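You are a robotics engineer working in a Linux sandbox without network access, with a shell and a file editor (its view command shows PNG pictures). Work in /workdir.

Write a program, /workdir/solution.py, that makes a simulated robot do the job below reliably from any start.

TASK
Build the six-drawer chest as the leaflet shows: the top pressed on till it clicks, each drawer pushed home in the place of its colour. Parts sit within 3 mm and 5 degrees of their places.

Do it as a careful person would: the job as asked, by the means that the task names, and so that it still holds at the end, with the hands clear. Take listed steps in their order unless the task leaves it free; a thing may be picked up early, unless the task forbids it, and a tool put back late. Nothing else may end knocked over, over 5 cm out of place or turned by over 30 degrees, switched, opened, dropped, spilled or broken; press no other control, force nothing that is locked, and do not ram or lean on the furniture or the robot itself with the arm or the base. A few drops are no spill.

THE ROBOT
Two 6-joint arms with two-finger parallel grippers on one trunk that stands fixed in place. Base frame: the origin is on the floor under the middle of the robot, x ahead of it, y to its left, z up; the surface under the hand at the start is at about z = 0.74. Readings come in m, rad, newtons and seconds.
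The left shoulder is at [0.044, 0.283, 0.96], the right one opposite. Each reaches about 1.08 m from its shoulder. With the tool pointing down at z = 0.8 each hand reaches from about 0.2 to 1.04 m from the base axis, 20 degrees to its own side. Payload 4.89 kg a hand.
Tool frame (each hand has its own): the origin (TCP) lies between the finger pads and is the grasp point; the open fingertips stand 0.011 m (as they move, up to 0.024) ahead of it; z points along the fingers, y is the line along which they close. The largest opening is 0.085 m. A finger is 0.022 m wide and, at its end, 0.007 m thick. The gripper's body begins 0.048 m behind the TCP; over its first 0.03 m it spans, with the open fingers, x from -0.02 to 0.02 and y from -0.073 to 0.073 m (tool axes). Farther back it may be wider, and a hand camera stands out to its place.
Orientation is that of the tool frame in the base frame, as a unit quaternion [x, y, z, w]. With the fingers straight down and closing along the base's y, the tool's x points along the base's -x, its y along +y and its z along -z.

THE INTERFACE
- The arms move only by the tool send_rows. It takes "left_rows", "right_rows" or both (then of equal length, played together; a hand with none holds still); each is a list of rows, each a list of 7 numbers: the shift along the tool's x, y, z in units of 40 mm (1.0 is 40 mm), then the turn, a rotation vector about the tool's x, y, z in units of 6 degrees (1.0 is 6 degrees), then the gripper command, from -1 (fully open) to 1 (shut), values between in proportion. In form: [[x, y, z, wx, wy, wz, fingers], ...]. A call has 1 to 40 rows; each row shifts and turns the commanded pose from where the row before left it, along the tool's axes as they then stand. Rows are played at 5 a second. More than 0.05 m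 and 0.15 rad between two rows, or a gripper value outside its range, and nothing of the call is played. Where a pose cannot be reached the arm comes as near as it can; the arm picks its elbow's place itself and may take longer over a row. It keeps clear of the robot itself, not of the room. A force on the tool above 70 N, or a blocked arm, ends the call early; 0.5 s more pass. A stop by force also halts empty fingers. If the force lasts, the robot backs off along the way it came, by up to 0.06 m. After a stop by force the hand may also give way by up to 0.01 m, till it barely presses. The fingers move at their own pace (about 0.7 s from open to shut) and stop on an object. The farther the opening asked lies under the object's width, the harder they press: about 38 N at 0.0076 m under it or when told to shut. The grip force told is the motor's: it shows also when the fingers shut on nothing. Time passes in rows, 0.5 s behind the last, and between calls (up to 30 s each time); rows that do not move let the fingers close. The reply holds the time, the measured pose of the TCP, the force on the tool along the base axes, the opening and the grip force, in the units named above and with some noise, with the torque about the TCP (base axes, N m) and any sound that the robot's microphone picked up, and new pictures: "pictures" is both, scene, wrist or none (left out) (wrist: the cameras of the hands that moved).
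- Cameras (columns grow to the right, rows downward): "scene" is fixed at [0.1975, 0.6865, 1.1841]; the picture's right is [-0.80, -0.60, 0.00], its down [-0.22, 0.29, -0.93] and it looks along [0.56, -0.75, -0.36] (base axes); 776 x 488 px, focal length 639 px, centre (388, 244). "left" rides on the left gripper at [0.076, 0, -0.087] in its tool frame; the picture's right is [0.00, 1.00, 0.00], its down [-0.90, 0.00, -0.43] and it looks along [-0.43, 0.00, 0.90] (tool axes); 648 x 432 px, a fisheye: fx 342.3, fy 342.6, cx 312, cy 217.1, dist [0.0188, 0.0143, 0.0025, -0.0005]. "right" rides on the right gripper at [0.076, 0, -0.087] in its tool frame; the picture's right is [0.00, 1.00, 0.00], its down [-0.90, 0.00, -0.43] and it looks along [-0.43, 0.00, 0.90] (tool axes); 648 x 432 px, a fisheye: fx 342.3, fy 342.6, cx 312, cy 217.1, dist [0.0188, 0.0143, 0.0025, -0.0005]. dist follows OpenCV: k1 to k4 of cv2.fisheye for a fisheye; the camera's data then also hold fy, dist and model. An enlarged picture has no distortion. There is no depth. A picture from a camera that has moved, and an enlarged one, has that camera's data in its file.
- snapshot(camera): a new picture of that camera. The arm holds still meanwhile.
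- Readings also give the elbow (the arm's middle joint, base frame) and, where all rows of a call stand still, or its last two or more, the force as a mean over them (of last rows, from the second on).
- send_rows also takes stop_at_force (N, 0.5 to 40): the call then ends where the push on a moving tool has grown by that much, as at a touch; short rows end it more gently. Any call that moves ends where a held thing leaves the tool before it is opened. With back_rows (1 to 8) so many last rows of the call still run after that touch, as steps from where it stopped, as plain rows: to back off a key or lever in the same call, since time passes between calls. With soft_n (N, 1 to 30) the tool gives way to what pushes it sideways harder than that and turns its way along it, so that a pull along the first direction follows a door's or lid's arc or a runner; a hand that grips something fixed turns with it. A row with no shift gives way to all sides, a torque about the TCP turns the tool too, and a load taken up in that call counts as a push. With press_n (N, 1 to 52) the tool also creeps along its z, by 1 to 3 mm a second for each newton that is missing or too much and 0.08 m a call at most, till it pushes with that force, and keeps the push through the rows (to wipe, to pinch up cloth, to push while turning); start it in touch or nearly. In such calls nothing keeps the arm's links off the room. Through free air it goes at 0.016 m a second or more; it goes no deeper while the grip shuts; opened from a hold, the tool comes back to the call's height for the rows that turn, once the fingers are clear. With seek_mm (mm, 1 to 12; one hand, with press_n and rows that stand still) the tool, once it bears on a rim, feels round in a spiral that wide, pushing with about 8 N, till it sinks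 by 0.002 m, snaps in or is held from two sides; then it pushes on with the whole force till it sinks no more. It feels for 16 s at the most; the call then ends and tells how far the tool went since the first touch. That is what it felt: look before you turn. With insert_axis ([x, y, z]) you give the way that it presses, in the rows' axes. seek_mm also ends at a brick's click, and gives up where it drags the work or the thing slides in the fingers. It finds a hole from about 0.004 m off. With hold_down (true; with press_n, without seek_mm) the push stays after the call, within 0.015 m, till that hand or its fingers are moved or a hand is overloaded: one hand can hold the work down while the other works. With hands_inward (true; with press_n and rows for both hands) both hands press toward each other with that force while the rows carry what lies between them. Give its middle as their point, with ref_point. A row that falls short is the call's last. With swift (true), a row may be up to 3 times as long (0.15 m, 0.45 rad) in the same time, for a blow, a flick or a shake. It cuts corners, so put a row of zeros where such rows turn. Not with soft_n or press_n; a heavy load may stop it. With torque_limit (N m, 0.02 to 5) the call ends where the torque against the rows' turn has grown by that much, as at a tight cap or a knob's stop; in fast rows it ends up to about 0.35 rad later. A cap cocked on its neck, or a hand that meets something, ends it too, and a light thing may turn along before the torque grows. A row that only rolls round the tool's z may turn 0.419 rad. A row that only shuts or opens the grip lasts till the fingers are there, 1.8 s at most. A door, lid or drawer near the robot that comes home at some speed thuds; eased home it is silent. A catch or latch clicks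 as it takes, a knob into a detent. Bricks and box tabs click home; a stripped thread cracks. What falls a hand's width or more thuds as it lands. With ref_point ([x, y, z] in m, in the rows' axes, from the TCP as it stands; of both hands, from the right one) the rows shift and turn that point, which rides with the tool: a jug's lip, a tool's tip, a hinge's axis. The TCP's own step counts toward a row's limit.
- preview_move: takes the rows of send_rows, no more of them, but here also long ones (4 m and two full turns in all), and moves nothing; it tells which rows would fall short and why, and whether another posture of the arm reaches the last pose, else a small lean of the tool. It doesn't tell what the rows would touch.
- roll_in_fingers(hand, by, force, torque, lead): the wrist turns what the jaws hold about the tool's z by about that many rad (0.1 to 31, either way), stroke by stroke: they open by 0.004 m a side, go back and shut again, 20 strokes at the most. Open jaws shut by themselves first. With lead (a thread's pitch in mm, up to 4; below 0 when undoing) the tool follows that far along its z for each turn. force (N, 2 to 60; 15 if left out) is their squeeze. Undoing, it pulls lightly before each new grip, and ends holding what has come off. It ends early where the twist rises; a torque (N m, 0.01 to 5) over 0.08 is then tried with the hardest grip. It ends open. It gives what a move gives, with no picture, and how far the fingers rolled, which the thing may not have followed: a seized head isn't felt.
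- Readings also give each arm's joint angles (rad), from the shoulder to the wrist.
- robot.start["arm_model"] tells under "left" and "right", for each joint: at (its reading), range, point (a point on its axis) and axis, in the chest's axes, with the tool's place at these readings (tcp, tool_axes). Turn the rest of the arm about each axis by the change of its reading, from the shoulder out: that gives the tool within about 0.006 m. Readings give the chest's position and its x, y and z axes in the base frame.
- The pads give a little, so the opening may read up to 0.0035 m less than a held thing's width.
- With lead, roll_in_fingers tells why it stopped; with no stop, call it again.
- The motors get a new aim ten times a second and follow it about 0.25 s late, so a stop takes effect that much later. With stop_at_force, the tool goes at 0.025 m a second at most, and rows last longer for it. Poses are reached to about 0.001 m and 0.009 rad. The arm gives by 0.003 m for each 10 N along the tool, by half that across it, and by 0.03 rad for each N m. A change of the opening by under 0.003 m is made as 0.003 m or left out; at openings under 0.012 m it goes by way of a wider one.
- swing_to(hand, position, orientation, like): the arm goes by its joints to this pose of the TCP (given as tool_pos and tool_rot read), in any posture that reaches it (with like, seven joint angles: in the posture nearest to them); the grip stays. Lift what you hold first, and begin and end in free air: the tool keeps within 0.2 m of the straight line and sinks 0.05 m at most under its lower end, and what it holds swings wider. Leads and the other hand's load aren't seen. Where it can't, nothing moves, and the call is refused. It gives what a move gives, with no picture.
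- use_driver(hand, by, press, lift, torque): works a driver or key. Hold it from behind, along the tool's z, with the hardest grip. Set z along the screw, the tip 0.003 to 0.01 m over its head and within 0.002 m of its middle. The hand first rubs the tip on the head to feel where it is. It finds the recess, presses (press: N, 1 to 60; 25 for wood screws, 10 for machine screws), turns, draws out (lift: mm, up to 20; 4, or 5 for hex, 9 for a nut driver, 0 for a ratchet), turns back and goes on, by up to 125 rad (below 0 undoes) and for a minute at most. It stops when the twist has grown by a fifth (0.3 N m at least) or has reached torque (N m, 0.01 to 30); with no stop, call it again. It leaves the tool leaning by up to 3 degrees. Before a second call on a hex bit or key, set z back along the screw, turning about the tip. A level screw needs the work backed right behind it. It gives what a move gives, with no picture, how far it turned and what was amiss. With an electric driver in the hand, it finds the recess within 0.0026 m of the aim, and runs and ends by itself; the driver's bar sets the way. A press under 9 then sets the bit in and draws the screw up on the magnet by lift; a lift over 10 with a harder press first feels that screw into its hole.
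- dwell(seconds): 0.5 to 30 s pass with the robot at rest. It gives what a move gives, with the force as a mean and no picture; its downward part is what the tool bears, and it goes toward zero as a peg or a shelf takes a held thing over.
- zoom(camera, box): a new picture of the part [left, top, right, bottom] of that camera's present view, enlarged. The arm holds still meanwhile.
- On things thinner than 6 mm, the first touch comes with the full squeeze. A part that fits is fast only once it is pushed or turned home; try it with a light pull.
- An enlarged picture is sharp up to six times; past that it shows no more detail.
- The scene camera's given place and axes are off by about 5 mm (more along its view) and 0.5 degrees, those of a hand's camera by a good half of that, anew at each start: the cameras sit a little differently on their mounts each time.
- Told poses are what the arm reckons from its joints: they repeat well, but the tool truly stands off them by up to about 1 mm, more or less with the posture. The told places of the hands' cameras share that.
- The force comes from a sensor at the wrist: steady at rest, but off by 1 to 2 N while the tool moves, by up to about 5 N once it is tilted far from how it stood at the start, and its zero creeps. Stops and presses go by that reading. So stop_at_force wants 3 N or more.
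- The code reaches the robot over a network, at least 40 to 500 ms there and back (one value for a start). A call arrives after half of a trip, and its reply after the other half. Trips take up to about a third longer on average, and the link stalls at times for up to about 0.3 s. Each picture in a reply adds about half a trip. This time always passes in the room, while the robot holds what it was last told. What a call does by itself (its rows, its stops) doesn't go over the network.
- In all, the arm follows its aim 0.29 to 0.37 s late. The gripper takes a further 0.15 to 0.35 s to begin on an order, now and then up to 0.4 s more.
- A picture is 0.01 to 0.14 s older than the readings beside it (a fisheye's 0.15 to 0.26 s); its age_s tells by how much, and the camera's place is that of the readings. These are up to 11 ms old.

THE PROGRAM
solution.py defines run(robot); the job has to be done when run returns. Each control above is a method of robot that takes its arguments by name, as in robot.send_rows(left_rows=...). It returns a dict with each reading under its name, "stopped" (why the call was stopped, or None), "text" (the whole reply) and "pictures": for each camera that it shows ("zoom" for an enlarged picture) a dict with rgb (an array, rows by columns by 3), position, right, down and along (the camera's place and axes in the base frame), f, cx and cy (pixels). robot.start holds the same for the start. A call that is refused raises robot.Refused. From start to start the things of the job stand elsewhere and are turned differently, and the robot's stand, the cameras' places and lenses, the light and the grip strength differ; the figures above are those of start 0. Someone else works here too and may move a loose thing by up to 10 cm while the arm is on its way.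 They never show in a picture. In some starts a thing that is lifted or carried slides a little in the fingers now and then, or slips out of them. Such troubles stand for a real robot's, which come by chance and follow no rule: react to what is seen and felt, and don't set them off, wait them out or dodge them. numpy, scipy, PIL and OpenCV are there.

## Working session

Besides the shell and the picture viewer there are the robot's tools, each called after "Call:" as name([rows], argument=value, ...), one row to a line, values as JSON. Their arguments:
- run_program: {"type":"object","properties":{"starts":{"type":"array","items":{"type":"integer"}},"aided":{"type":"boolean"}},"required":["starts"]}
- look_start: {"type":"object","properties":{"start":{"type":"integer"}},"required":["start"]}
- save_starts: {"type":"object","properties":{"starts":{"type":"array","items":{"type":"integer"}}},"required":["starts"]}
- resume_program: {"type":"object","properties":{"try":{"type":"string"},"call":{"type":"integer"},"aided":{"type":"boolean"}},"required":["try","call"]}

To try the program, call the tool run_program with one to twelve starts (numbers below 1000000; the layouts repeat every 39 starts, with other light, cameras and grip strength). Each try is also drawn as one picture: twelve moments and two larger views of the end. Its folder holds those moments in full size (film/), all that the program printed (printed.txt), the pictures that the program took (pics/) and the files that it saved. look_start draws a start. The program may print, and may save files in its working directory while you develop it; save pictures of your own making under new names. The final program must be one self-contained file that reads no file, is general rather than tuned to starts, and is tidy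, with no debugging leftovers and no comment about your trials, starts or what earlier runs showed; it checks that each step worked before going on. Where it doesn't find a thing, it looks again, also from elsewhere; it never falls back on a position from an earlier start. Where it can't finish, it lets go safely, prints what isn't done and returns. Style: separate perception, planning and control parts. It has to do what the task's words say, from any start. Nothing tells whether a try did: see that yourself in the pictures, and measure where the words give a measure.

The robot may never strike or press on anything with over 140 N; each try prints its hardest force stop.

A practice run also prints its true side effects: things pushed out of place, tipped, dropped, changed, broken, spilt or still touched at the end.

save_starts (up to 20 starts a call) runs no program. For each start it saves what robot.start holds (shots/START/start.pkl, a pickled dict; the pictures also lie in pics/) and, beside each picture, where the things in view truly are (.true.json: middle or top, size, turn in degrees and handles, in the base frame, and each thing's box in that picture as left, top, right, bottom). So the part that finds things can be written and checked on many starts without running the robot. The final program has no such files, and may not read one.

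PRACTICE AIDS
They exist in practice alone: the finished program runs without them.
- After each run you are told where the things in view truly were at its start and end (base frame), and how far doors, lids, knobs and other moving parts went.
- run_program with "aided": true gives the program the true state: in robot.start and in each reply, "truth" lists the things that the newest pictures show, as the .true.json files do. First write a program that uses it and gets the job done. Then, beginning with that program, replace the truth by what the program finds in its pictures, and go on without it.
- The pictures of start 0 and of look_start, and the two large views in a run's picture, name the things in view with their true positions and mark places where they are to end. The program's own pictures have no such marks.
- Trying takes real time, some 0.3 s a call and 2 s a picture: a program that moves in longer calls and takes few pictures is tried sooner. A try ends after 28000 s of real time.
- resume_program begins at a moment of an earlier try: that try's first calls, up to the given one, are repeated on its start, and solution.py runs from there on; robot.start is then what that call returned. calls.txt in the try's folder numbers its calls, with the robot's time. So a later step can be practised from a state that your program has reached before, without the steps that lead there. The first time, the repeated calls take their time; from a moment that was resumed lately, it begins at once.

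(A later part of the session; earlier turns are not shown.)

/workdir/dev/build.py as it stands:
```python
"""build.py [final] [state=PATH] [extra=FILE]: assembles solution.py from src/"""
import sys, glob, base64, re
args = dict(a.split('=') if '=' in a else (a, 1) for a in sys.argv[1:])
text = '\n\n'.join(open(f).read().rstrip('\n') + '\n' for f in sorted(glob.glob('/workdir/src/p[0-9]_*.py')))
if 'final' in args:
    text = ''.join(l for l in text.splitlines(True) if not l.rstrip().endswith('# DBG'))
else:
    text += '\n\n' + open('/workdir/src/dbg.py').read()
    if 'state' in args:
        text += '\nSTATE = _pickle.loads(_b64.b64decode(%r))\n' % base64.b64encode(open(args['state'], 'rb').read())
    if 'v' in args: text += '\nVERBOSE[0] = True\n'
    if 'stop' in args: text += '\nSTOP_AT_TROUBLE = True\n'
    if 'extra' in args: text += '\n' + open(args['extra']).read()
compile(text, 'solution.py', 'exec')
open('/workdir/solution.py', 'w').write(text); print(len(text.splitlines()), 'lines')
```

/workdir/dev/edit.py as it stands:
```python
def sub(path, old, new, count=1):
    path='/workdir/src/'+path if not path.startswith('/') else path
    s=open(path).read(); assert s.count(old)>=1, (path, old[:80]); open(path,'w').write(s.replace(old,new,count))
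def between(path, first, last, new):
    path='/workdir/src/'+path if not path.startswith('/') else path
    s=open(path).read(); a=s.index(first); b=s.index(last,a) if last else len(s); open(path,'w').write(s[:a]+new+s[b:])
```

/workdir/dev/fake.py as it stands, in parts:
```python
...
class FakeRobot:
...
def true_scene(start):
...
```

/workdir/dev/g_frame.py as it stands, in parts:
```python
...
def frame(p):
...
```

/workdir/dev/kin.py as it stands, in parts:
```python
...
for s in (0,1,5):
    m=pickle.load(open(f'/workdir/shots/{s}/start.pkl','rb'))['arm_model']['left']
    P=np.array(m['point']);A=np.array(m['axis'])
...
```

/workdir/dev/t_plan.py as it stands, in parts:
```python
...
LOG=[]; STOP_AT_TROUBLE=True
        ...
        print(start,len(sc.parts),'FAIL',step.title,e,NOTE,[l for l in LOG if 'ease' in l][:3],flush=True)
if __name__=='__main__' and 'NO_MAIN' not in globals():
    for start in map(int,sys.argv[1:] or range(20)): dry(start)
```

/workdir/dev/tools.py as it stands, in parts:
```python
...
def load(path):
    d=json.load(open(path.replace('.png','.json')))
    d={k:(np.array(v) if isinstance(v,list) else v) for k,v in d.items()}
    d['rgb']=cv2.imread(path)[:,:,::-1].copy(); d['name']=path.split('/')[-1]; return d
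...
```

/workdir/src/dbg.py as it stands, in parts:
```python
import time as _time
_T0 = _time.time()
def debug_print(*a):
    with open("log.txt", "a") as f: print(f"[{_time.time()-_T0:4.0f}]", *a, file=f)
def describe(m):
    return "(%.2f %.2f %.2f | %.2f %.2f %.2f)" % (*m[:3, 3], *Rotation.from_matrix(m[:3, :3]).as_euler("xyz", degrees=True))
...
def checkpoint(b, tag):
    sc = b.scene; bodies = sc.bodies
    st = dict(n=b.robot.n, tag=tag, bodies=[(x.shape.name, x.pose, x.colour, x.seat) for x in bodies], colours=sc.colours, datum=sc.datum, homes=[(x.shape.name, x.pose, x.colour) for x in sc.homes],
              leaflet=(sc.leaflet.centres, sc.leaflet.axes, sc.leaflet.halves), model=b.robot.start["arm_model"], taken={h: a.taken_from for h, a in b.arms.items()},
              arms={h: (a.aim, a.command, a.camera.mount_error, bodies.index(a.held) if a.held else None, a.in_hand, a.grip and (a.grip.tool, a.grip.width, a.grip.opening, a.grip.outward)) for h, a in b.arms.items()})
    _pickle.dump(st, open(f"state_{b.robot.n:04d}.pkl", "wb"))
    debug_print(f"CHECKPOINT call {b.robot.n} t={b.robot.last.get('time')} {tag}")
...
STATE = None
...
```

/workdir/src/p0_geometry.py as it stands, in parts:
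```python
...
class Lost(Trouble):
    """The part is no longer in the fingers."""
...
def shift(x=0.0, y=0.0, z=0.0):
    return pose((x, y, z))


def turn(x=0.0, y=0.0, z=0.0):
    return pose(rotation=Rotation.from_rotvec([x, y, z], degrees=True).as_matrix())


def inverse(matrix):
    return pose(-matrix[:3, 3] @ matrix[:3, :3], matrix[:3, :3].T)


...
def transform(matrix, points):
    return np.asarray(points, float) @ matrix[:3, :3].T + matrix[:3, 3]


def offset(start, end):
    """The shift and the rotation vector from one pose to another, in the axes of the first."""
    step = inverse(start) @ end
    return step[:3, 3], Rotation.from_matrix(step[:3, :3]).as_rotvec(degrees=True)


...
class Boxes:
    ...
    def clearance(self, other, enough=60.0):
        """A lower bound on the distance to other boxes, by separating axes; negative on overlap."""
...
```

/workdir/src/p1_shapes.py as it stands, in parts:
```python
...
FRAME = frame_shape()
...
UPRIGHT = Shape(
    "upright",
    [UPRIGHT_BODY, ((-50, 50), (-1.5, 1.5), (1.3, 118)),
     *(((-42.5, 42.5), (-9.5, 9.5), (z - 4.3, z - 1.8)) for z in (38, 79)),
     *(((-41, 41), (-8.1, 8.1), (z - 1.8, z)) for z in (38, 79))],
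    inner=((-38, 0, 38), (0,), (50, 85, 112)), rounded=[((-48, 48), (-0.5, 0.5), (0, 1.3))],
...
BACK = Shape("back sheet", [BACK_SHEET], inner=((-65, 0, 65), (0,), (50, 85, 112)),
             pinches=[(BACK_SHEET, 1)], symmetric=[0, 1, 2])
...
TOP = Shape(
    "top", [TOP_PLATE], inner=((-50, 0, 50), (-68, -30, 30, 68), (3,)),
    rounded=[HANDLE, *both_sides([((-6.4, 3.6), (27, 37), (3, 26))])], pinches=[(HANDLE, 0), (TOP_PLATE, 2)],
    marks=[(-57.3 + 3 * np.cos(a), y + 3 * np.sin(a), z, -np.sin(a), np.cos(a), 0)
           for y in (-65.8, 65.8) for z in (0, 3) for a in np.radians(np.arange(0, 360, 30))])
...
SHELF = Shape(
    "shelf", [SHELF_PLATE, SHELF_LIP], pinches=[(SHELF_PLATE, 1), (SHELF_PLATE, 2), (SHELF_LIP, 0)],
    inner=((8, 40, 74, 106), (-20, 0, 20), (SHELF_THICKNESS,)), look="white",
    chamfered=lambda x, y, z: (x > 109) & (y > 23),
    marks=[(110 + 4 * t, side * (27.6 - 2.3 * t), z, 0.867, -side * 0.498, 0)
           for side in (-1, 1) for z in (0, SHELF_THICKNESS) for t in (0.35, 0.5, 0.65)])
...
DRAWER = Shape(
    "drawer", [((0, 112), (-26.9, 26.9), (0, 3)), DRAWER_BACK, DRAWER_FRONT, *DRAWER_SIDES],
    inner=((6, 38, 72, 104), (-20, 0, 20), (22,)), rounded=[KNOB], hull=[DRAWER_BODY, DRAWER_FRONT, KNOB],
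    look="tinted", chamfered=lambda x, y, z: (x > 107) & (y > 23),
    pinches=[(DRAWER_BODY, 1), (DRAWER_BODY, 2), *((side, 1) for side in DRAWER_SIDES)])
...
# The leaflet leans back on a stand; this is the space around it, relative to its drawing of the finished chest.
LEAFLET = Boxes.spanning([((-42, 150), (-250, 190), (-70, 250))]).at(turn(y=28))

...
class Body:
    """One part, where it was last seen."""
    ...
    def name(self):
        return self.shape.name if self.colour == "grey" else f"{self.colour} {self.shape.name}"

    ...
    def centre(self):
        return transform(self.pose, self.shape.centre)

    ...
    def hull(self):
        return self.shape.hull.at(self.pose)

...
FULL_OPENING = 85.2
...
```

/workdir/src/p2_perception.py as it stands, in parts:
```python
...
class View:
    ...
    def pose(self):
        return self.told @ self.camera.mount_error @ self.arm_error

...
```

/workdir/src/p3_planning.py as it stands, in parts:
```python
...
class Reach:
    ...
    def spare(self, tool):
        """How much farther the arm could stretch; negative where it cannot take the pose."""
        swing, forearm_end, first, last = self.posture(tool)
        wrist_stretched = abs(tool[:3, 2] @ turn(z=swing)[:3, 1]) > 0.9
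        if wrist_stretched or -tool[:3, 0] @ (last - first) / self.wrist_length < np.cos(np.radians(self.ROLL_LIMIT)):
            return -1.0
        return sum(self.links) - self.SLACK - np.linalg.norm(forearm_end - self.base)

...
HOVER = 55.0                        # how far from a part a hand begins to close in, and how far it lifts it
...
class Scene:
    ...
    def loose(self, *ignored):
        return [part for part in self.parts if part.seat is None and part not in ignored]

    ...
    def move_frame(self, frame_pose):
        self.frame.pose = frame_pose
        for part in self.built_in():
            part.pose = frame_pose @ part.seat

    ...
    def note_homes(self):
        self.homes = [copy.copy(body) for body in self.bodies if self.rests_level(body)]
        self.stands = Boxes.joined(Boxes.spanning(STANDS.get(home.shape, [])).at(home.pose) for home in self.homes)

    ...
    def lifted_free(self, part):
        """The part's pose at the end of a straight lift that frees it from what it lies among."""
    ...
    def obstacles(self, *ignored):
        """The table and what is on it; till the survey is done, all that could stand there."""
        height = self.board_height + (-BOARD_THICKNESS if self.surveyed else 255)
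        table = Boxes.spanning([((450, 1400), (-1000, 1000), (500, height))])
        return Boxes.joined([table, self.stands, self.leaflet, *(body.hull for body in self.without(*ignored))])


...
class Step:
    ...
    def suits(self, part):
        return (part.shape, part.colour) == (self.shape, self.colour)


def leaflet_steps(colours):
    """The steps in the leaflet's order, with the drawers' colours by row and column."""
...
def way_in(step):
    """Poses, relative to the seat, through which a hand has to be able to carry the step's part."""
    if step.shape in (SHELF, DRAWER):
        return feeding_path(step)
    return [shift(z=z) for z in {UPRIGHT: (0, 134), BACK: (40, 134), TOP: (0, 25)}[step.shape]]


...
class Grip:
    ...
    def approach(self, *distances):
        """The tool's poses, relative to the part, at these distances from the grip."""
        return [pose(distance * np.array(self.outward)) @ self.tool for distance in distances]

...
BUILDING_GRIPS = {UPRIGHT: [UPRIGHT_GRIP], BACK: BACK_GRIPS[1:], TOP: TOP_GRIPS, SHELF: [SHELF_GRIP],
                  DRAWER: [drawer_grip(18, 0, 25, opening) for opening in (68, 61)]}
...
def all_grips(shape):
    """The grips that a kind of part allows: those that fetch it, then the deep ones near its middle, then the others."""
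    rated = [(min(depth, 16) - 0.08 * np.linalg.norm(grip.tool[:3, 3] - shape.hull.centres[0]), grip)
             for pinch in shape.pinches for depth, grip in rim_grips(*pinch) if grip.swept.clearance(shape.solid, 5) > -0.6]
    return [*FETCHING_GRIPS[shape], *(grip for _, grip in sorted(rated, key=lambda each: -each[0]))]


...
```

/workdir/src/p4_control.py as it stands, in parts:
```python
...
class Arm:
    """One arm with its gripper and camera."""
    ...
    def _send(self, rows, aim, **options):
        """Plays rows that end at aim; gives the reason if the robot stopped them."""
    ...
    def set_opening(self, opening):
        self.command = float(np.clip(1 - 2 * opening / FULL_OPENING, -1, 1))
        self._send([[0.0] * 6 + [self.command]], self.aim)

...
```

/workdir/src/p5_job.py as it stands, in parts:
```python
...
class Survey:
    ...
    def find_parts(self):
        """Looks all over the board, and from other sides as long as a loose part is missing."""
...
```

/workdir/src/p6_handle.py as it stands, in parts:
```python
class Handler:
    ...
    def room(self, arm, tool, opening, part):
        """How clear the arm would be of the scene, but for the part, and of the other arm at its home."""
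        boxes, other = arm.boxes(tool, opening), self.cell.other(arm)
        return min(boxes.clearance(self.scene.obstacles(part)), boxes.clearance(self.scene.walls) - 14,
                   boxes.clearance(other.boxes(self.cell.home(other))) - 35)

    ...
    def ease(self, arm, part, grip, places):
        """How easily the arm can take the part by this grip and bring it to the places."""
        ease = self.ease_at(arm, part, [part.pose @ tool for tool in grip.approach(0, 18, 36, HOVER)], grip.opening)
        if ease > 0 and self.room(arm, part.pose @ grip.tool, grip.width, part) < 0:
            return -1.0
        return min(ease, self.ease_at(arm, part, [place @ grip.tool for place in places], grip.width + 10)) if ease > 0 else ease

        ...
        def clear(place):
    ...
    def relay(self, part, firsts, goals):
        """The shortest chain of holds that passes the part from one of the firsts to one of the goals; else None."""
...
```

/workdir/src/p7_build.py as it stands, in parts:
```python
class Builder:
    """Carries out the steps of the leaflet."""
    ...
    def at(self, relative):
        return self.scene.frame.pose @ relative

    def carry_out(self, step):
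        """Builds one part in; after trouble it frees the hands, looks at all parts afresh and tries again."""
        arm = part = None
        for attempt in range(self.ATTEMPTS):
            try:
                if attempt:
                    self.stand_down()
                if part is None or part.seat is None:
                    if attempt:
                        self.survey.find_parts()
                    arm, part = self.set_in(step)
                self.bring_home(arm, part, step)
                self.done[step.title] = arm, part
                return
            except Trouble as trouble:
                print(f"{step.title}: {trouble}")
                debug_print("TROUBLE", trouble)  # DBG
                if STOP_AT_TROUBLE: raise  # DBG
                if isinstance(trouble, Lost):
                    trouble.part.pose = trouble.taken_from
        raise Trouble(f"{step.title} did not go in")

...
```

View /tmp/m.png

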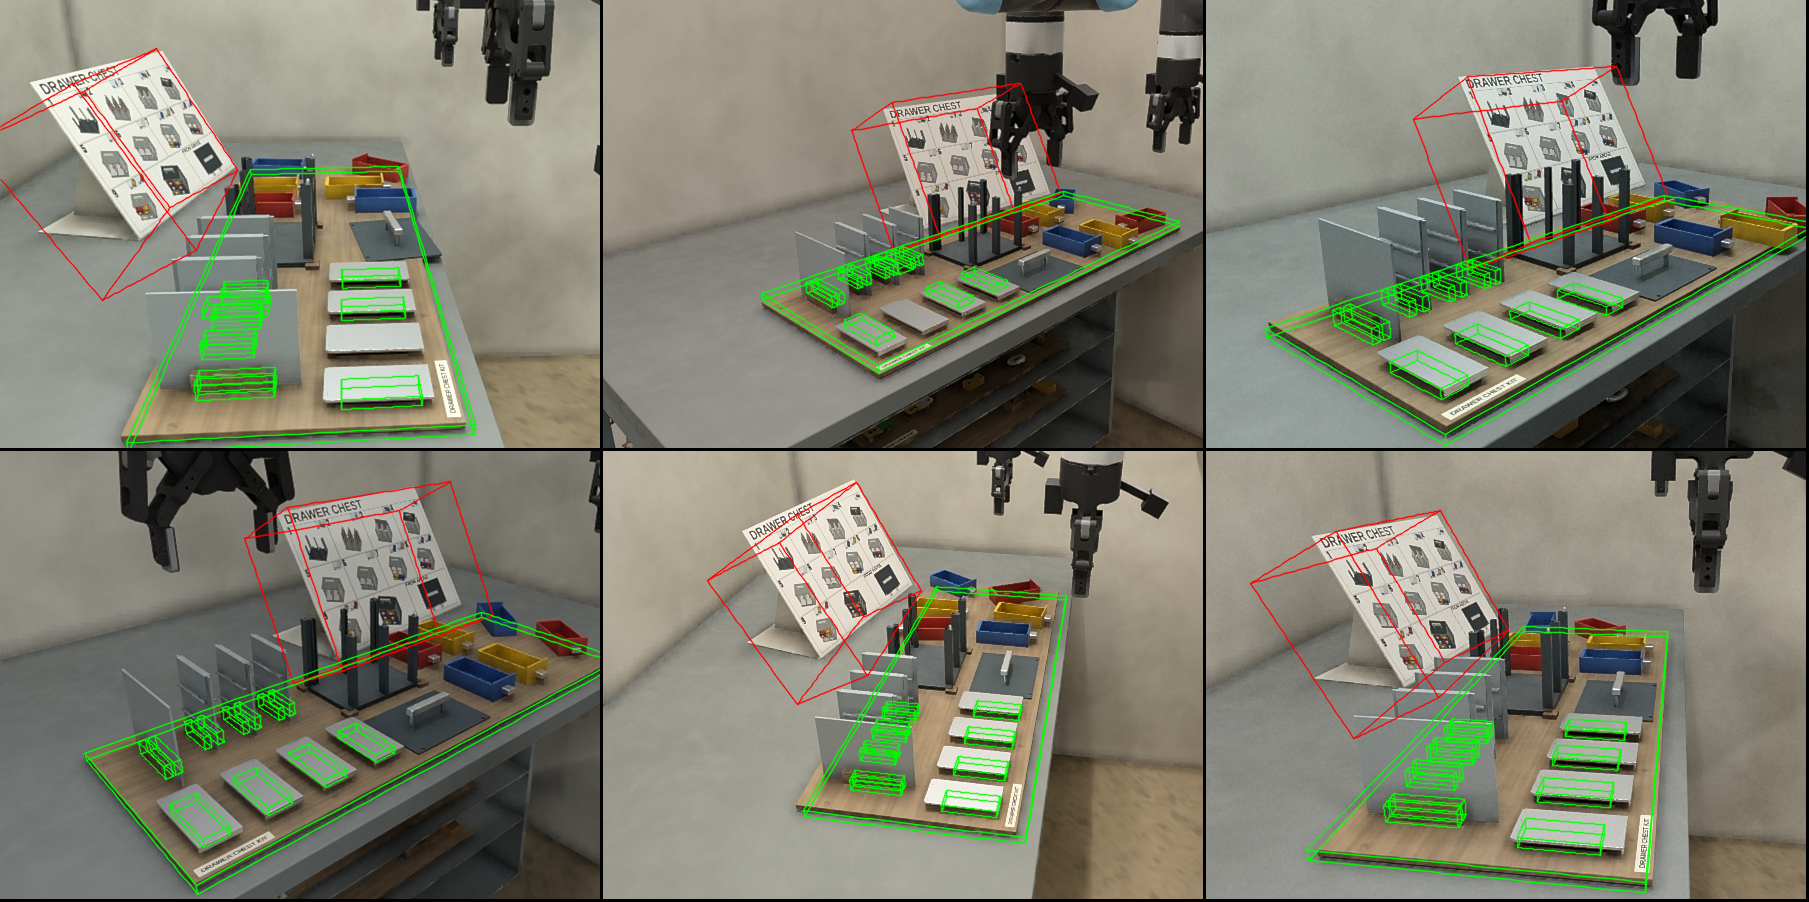

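```bash
cd /workdir; sed -i 's/(-250, 190), (-70, 250))/(-250, 190), (-70, 285))/' src/p1_shapes.py; cat > dev/t_fuzz.py <<'EOF'
"""dry runs of one step whose part lies fallen at random: t_fuzz.py first last [shape]"""
NO_MAIN=1
exec(open('/workdir/dev/t_plan.py').read())
def scene_for(seed, only=None):
    rng=np.random.default_rng(seed); start=int(rng.integers(20)); r=FakeRobot(start); b=Builder(r); sc=true_scene(start)
    if sc.frame is None: sc.frame=Body(FRAME,pose(np.mean([p.pose[:3,3] for p in sc.parts if p.shape is UPRIGHT],0)-(34,222,0)))
    sc.colours=[['yellow','blue'],['blue','red'],['red','yellow']]; sc.surveyed=True; sc.datum=sc.frame.pose
    sc.leaflet=LEAFLET.at(sc.frame.pose@shift(205,-220,24)); sc.note_homes(); b.cell.scene=b.scene=b.handler.scene=sc
    steps=leaflet_steps(sc.colours); i=int(rng.choice([k for k,s in enumerate(steps) if only is None or s.shape.name.startswith(only)]))
    def nearest(step): return min((p for p in sc.loose() if step.suits(p)),key=lambda p:np.linalg.norm(offset(sc.frame.pose,p.pose)[0]))
    for s in steps[:i]: p=nearest(s); p.seat=s.seat
    sc.move_frame(sc.frame.pose); step=steps[i]; part=nearest(step); O=sc.obstacles(part)
    flat={UPRIGHT:[turn(x=90),turn(x=-90)],BACK:[turn(x=90)],TOP:[turn(),turn(x=180)@turn(y=30),turn(x=180)@turn(y=-30)],SHELF:[turn(y=2.5),turn(x=180)],
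          DRAWER:[turn(x=90),turn(x=-90),turn(x=180)@turn(y=-3),turn()]}[part.shape]
    R=flat[rng.integers(len(flat))]; lean=rng.random()<0.4
    if lean: a=rng.uniform(0,2*np.pi); m=rng.uniform(10,70); R=turn(m*np.cos(a),m*np.sin(a))@R
    R=turn(z=rng.uniform(-180,180) if part.shape in (UPRIGHT,BACK) or rng.random()<0.4 else rng.normal(0,25))@R
    w=rng.uniform(0,1); mid=(1-w)*part.centre+w*transform(sc.frame.pose@(step.seat if part.shape not in (SHELF,DRAWER) else step.seat@shift(-134)),part.shape.centre)
    xy=mid[:2]+rng.normal(0,(70 if part.shape is UPRIGHT else 25,30))+((70,0) if part.shape is UPRIGHT else 0)
    for z in np.arange(1100,700,-1.0):
        P=shift(*xy,z)@R@pose(-part.shape.centre)
        if part.shape.hull.at(P).clearance(O,5)<0.5: break
    part.pose=P
    return b,step,part,start
def trial(seed,only=None):
    global NOTE
    NOTE=[]; LOG.clear(); t=time.time(); b,step,part,start=scene_for(seed,only); sc=b.scene
    if len(sc.parts)<15: return
    info=f"{seed} s{start} {step.title} {describe(inverse(sc.frame.pose)@part.pose@pose(part.shape.centre))}".replace('.00','')
    info=re.sub(r'(\d)\.\d\d',r'\1',info)
    try:
        b.carry_out(step); res='ok' if part.seat is not None else 'OTHER'
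    except Trouble as e: res='FAIL '+str(e)
    print(info,res,NOTE,round(time.time()-t),flush=True)
import re,io
_print=print
def print(*a,**k):
    if k.get('flush'): _print(*a,**k)
if __name__=='__main__' and 'NO_FUZZ' not in globals():
    for seed in range(int(sys.argv[1]),int(sys.argv[2])): trial(seed,sys.argv[3] if len(sys.argv)>3 else None)
EOF
export OMP_NUM_THREADS=1; (timeout 500 python3 dev/t_fuzz.py 0 24 upright > /tmp/a.txt 2>&1 & timeout 500 python3 dev/t_fuzz.py 0 24 drawer > /tmp/b.txt 2>&1; wait); cat /tmp/a.txt /tmp/b.txt | cut -c1-200
```

```text
/workdir/src/p7_build.py:100: UserWarning: Gimbal lock detected. Setting third angle to zero since it is not possible to uniquely determine all angles.
  arm = arm or handler.take_and_pass(group, grips, places)
/workdir/src/p6_handle.py:188: UserWarning: Gimbal lock detected. Setting third angle to zero since it is not possible to uniquely determine all angles.
  taker.set_opening(hold_out().opening)
/workdir/src/p6_handle.py:191: UserWarning: Gimbal lock detected. Setting third angle to zero since it is not possible to uniquely determine all angles.
  grip = hold_out()
0 s17 the middle upright (148 66 63 | -31 5 151) ok ['r>', 'l>'] 8
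1 s9 the middle upright (115 49 177 | -62 -8 -29) ok ['l>', 'r>'] 6
2 s16 the right upright (162 14 190 | 90 0 -146) ok ['r>', 'l>'] 5
3 s16 the right upright (85 78 139 | 90 0 29) ok ['r>', 'l>'] 6
4 s14 the left upright (82 132 134 | -90 0 -150) ok ['l>', 'r>'] 6
5 s13 the left upright (109 255 21 | 90 0 -77) ok ['l>', 'r>'] 5
6 s8 the middle upright (174 91 45 | -151 41 22) ok ['l>', 'r>'] 9
7 s18 the middle upright (23 157 29 | -90 0 -98) ok ['l>', 'r>'] 6
8 s14 the right upright (151 89 39 | 114 -59 -53) OTHER [] 8
9 s8 the left upright (46 140 29 | -90 0 99) ok ['l>', 'r>'] 6
10 s15 the left upright (94 197 24 | 90 0 -126) FAIL no hand can take the part where it lies and bring it to its place [] 6
11 s2 the right upright (61 143 122 | -90 0 -169) ok ['l>', 'r>'] 5
12 s12 the right upright (-12 5 161 | -75 27 -93) ok ['l>'] 3
13 s17 the left upright (128 321 127 | -90 0 -85) ok ['l>', 'r>'] 5
14 s3 the left upright (168 145 1 | -90 0 129) FAIL no hand can take the part where it lies and bring it to its place [] 7
15 s18 the left upright (135 83 74 | -46 11 -122) ok ['l>', 'r>'] 4
16 s10 the middle upright (154 44 34 | -122 36 176) OTHER [] 6
17 s14 the left upright (97 212 24 | 90 0 -47) ok ['l>', 'r>'] 5
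18 s17 the middle upright (121 127 40 | 155 27 40) ok ['l>'] 3
19 s11 the middle upright (36 67 149 | 116 10 80) ok ['l>', 'detour2'] 3
20 s17 the right upright (37 107 168 | 55 -4 -152) ok ['l>', 'r>'] 4
21 s6 the left upright (25 122 139 | 90 0 -147) ok ['l>', 'r>'] 5
22 s15 the middle upright (162 22 27 | -113 -30 -177) OTHER [] 4
23 s0 the left upright (139 264 34 | 131 29 138) ok ['l>', 'detour2'] 2
0 s17 the middle right drawer (-108 -102 166 | -121 6 38) ok ['r>', 'moved(-157,-10)'] 5
1 s9 the middle right drawer (-24 -93 163 | 27 -8 -15) ok [] 1
2 s16 the bottom right drawer (-139 -38 30 | 90 0 36) ok ['l>', 'moved(-157,-10)'] 3
3 s16 the bottom left drawer (-88 -129 60 | 90 0 -11) ok ['r>', 'moved(-157,-10)'] 4
4 s14 the top right drawer (-178 -186 22 | 0 0 38) ok [] 0
5 s13 the top left drawer (-115 -231 57 | 90 0 -160) ok ['r>', 'moved(-157,-10)'] 4
6 s8 the middle right drawer (-2 -66 195 | 115 42 -3) ok [] 1
7 s18 the middle right drawer (-115 -7 43 | 180 3 -71) ok ['l>', 'moved(-157,-10)'] 10
8 s14 the bottom right drawer (-109 -64 104 | 114 -59 -36) ok ['r>', 'moved(-157,-10)'] 3
9 s8 the top right drawer (-131 -47 96 | 0 0 28) ok [] 1
10 s15 the top right drawer (-109 -187 30 | -90 0 4) ok ['r>', 'moved(-157,-10)'] 3
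11 s2 the bottom left drawer (-113 11 155 | 0 0 -126) ok [] 1
12 s12 the bottom right drawer (-132 -106 51 | 14 27 64) ok [] 1
13 s17 the top right drawer (-96 -52 160 | 0 0 -152) ok [] 1
/workdir/src/p6_handle.py:188: UserWarning: Gimbal lock detected. Setting third angle to zero since it is not possible to uniquely determine all angles.
  taker.set_opening(hold_out().opening)
/workdir/src/p6_handle.py:191: UserWarning: Gimbal lock detected. Setting third angle to zero since it is not possible to uniquely determine all angles.
  grip = hold_out()
14 s3 the top left drawer (-151 -130 11 | 180 3 -8) ok ['l>', 'r>', 'moved(-157,-10)'] 6
15 s18 the top left drawer (-144 -225 58 | -136 13 85) ok ['r>', 'moved(-157,-10)'] 3
16 s10 the middle right drawer (-100 -60 127 | -32 36 123) ok [] 1
17 s14 the top right drawer (-171 -213 30 | 90 0 -102) ok ['r>', 'moved(-157,-10)'] 3
18 s17 the middle left drawer (-5 -55 194 | 155 27 8) ok ['l>', 'moved(-157,-10)'] 3
19 s11 the middle left drawer (-41 -153 73 | -63 10 17) ok [] 1
20 s17 the bottom right drawer (-165 -6 37 | -124 -4 -142) ok ['l>', 'moved(-157,-10)'] 3
21 s6 the top left drawer (-160 -7 30 | -90 0 47) ok ['l>', 'moved(-157,-10)'] 3
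22 s15 the middle left drawer (-119 -47 48 | 156 -27 28) ok ['l>', 'r>', 'moved(-157,-10)'] 6
23 s0 the top left drawer (-110 -229 84 | -48 29 34) ok [] 1
```

```bash
cd /workdir; sed -i 's/^import time as _time/import time as _time, warnings; warnings.filterwarnings("ignore", "Gimbal")/' src/dbg.py; cat > /tmp/d2.py <<'EOF'
NO_FUZZ=1
exec(open('/workdir/dev/t_fuzz.py').read()); print=_print
import collections
for seed in map(int,sys.argv[2:]):
    b,step,part,start=scene_for(seed,sys.argv[1]); h=b.handler; sc=b.scene; lifted=sc.lifted_free(part)
    print(seed,part.centre.round(),'lift',(lifted@inverse(part.pose))[:3,3].round())
    cnt=collections.Counter(); ok=[]
    for g in all_grips(part.shape):
        for arm in b.cell.arms.values():
            T=part.pose@g.tool
            if T[2,2]>0.1: continue
            sp=min(arm.reach.spare(t) for t in (T,part.pose@g.approach(HOVER)[0],lifted@g.tool)); rm=min(h.room(arm,T,o,part) for o in (g.opening,g.width))
            e=h.ease(arm,part,g,[lifted]); cnt[(arm.hand,round(g.width),'reach' if sp<0 else '', 'room' if rm<0 else '', e>0)]+=1
            if e>0: ok.append((arm,g))
    print(dict(cnt))
    goals=h.goals(part,BUILDING_GRIPS[part.shape],[b.at(step.seat)@p for p in way_in(step)]); print(len(ok),'firsts',[a.hand for a,g in goals],h.relay(part,ok[:40],goals))
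EOF
python3 /tmp/d2.py upright 10 14 8 16 22;  (timeout 400 python3 dev/t_fuzz.py 0 20 shelf > /tmp/a.txt 2>&1 & (timeout 200 python3 dev/t_fuzz.py 0 12 top; timeout 250 python3 dev/t_fuzz.py 0 12 back) > /tmp/b.txt 2>&1; wait); cat /tmp/a.txt /tmp/b.txt | cut -c1-200
```

```text
10 [961. 177. 776.] lift [ 0. -0. 55.]
{('left', 9, 'reach', 'room', False): 341, ('right', 9, 'reach', 'room', np.False_): 433, ('left', 9, '', 'room', np.False_): 92, ('left', 45, 'reach', '', np.False_): 21, ('right', 45, 'reach', '', np.False_): 21, ('left', 45, '', 'room', np.False_): 4, ('right', 45, 'reach', 'room', np.False_): 9, ('left', 45, 'reach', 'room', np.False_): 5}
0 firsts ['left', 'right', 'left', 'right'] None
14 [1035.  125.  753.] lift [ 0.  0. 55.]
{('left', 9, 'reach', 'room', False): 395, ('right', 9, 'reach', 'room', False): 433, ('left', 9, '', 'room', np.False_): 38, ('left', 45, 'reach', '', np.False_): 18, ('right', 45, 'reach', '', np.False_): 20, ('left', 45, 'reach', 'room', np.False_): 8, ('right', 45, 'reach', 'room', np.False_): 10, ('left', 45, '', 'room', np.False_): 4}
0 firsts ['left', 'right', 'left', 'right'] None
8 [967.  20. 791.] lift [-0.  0. 55.]
{('left', 9, 'reach', 'room', np.False_): 206, ('right', 9, 'reach', 'room', np.False_): 182, ('right', 9, '', 'room', np.False_): 30, ('left', 9, 'reach', '', np.False_): 10, ('left', 45, '', 'room', np.False_): 22, ('right', 45, 'reach', 'room', np.False_): 28, ('left', 45, 'reach', 'room', np.False_): 6, ('left', 45, 'reach', '', np.False_): 2, ('right', 45, 'reach', '', np.False_): 2, ('right', 9, 'reach', '', np.False_): 4}
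0 firsts ['left', 'right', 'left', 'right'] None
16 [1021.  -26.  786.] lift [-0.  0. 55.]
{('left', 9, 'reach', 'room', np.False_): 133, ('right', 9, 'reach', 'room', np.False_): 163, ('left', 9, '', 'room', np.False_): 22, ('left', 9, 'reach', '', np.False_): 62, ('right', 9, 'reach', '', np.False_): 54, ('left', 45, 'reach', 'room', np.False_): 31, ('right', 45, 'reach', 'room', False): 18, ('right', 45, '', 'room', np.False_): 13, ('left', 45, 'reach', '', np.False_): 5, ('right', 45, 'reach', '', False): 5}
0 firsts ['left', 'right', 'left', 'right'] None
22 [1028.    2.  779.] lift [-0. -0. 55.]
{('left', 9, '', 'room', np.False_): 70, ('right', 9, '', 'room', np.False_): 70, ('left', 9, 'reach', 'room', np.False_): 104, ('left', 9, 'reach', '', False): 40, ('right', 9, 'reach', '', np.False_): 68, ('right', 9, 'reach', 'room', np.False_): 78, ('left', 45, 'reach', 'room', np.False_): 27, ('right', 45, 'reach', 'room', False): 27, ('left', 45, 'reach', '', False): 3, ('right', 45, 'reach', '', np.False_): 3, ('left', 9, '', '', np.False_): 2}
0 firsts ['left', 'right', 'left', 'right'] None
0 s17 the upper left shelf (-156 65 29 | -121 5 35) ok ['l>', 'detour2'] 3
1 s9 the upper left shelf (-132 195 29 | -152 -8 -15) ok ['l>'] 2
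2 s16 the lower right shelf (-147 55 17 | 0 2 36) ok [] 0
3 s16 the lower left shelf (-191 76 5 | 0 2 -11) ok ['l>', 'detour2', 'r>'] 4
4 s14 the upper right shelf (-157 229 12 | 180 0 38) ok ['l>'] 2
5 s13 the upper right shelf (-155 198 18 | 0 2 -160) ok [] 0
6 s8 the upper left shelf (-125 252 56 | 118 41 -0) ok ['l>'] 1
7 s18 the upper left shelf (-136 106 12 | 180 0 -71) ok ['l>', 'detour2'] 4
8 s14 the lower right shelf (-117 159 61 | 22 -56 -34) ok ['r>'] 1
9 s8 the upper right shelf (-127 9 0 | 180 0 28) ok ['l>'] 2
10 s15 the upper right shelf (-122 349 18 | 0 2 4) ok ['l>'] 2
11 s2 the lower left shelf (-123 37 8 | 180 0 -126) ok ['l>'] 2
12 s12 the lower right shelf (-145 210 37 | -165 27 64) ok ['l>'] 1
13 s17 the upper right shelf (-92 -9 133 | -180 0 -152) ok ['r>'] 2
14 s3 the upper right shelf (-139 168 12 | 180 0 -8) ok ['l>'] 2
15 s18 the upper left shelf (-177 234 42 | -136 11 83) ok ['l>', 'detour2'] 2
16 s10 the upper left shelf (-124 60 46 | 147 36 123) ok ['l>'] 1
17 s14 the upper right shelf (-150 196 17 | -0 2 -102) ok [] 0
18 s17 the lower right shelf (-99 154 50 | 66 28 11) ok [] 0
19 s11 the lower right shelf (-124 91 35 | 27 12 18) ok ['detour4'] 1
0 s17 the top (-37 -21 162 | -168 -26 3) ok ['l>'] 2
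1 s9 the top (-95 -16 169 | 180 -30 161) ok ['r>'] 1
2 s16 the top (-106 8 128 | 6 -14 27) ok [] 0
3 s16 the top (-86 -25 112 | 17 -42 -30) ok [] 1
4 s14 the top (-60 -18 159 | 180 30 16) ok ['l>'] 2
5 s13 the top (-143 -16 31 | 180 30 10) ok ['l>'] 1
6 s8 the top (-16 19 161 | 158 -4 3) ok ['r>'] 1
7 s18 the top (-133 1 46 | 180 -30 -22) ok ['r>'] 2
8 s14 the top (-24 -28 141 | 0 0 103) ok [] 0
9 s8 the top (-15 -11 191 | 137 -9 -19) ok ['r>', 'detour2', 'l>'] 4
10 s15 the top (-36 8 164 | -170 13 6) ok ['l>'] 1
11 s2 the top (-145 17 18 | 0 0 -12) ok [] 0
0 s17 the back sheet (83 59 130 | 100 2 113) FAIL no hand can take the part where it lies and bring it to its place [] 4
1 s9 the back sheet (75 31 131 | 90 0 -128) FAIL no hand can take the part where it lies and bring it to its place [] 4
2 s16 the back sheet (35 121 150 | 96 -14 35) ok ['l>'] 2
3 s16 the back sheet (-18 197 76 | 107 -42 -152) ok [] 1
4 s14 the back sheet (-23 331 22 | 90 0 171) FAIL no hand can take the part where it lies and bring it to its place [] 5
5 s13 the back sheet (54 261 22 | 90 0 5) FAIL no hand can take the part where it lies and bring it to its place [] 4
6 s8 the back sheet (65 173 63 | 66 23 170) FAIL no hand can take the part where it lies and bring it to its place [] 3
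7 s18 the back sheet (11 249 21 | 90 0 99) FAIL no hand can take the part where it lies and bring it to its place [] 3
8 s14 the back sheet (-11 70 132 | 90 0 -65) FAIL no hand can take the part where it lies and bring it to its place [] 3
9 s8 the back sheet (61 38 222 | 39 -30 92) ok ['l>'] 1
10 s15 the back sheet (40 337 39 | 99 -16 3) FAIL no hand can take the part where it lies and bring it to its place [] 3
11 s2 the back sheet (7 334 22 | 90 0 36) FAIL no hand can take the part where it lies and bring it to its place [] 3
```

```bash
cd /workdir; python3 - <<'EOF'
import pickle
t={s:[round(float(v),3) for v in pickle.load(open(f'shots/{s}/start.pkl','rb'))['left_tool_pos']] for s in range(20)}
open('dev/x_which.py','w').write('WHICH = %r\ndef which(robot): return min(WHICH, key=lambda s: np.linalg.norm(np.subtract(WHICH[s], robot.start["left_tool_pos"])))\n'%t)
print(len({tuple(v) for v in t.values()}))
EOF
cat > dev/x_inject_body.py <<'EOF'
INJ = dict(rows=None, count={}, plan={}, rng=None)
_grasp, _play0, _run0 = Arm.grasp, Arm._play, run
def grasp(self, part, grip):
    ok = _grasp(self, part, grip); name = part.shape.name
    if ok:
        n = INJ["count"][name] = INJ["count"].get(name, 0) + 1
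        INJ["rows"] = int(INJ["rng"].integers(*ROWS[name])) if n in INJ["plan"].get(name, ()) else None
    return ok
def _play(self, poses, **options):
    if self.held and INJ["rows"] is not None and not options:
        k = INJ["rows"]
        if k < min(len(poses), 36):
            INJ["rows"] = None; tools = [self.aim, *poses, poses[-1], poses[-1], poses[-1]][:k + 5]
            steps = np.array([np.concatenate(offset(*p)) for p in zip(tools, tools[1:])]) / (40, 40, 40, 6, 6, 6)
            opened = float(np.clip(1 - 2 * (self.grip.width + 12) / FULL_OPENING, -1, 1))
            part, self.held = self.held, None
            self._send([[*s, 1.0 if i < k - 1 else opened] for i, s in enumerate(steps.tolist())], tools[-1]); self.command = opened
            part.pose = self.tool @ self.in_hand
            debug_print("DROPPED", part.name, k, len(poses), describe(part.pose))
            self.set_opening(0)
            raise Lost(part, self.hand, self.taken_from)
        INJ["rows"] = max(k - len(poses), 1)
    return _play0(self, poses, **options)
Arm.grasp, Arm._play = grasp, _play
ROWS = {"upright": (8, 22), "back sheet": (9, 34), "top": (8, 21), "shelf": (8, 17), "drawer": (8, 24)}
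def run(robot):
    s = which(robot) if not STATE else -1
    INJ["rng"] = np.random.default_rng(SEED + s); INJ["plan"] = PLANS.get(s, {}); debug_print("PLAN", s, INJ["plan"])
    _run0(robot)
EOF
cat > dev/mk_inject.sh <<'EOF'
# mk_inject.sh SEED "PLANS-dict" [build args]
cd /workdir; (cat dev/x_which.py; echo "SEED = $1; PLANS = $2"; cat dev/x_inject_body.py) > /tmp/x_inject.py; shift; shift; python3 dev/build.py extra=/tmp/x_inject.py "$@"
EOF
python3 - <<'EOF'
exec(open('/workdir/dev/edit.py').read())
sub('p7_build.py','''                        self.survey.find_parts()
''','''                        self.survey.find_parts()
                        checkpoint(self.cell, "surveyed again")  # DBG
''')
sub('p7_build.py','''                    if attempt:
                        self.survey''','''                    if attempt:
                        checkpoint(self.cell, "stood down")  # DBG
                        self.survey''')
EOF
sh dev/mk_inject.sh 100 '{0:{"upright":(1,)},5:{"upright":(2,)},6:{"upright":(3,)},7:{"back sheet":(1,)},8:{"top":(1,),"shelf":(2,)},12:{"shelf":(1,),"drawer":(2,)},13:{"top":(1,),"drawer":(1,6)},14:{"shelf":(4,),"drawer":(3,7)}}'
```

```text
20
2356 lines
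```

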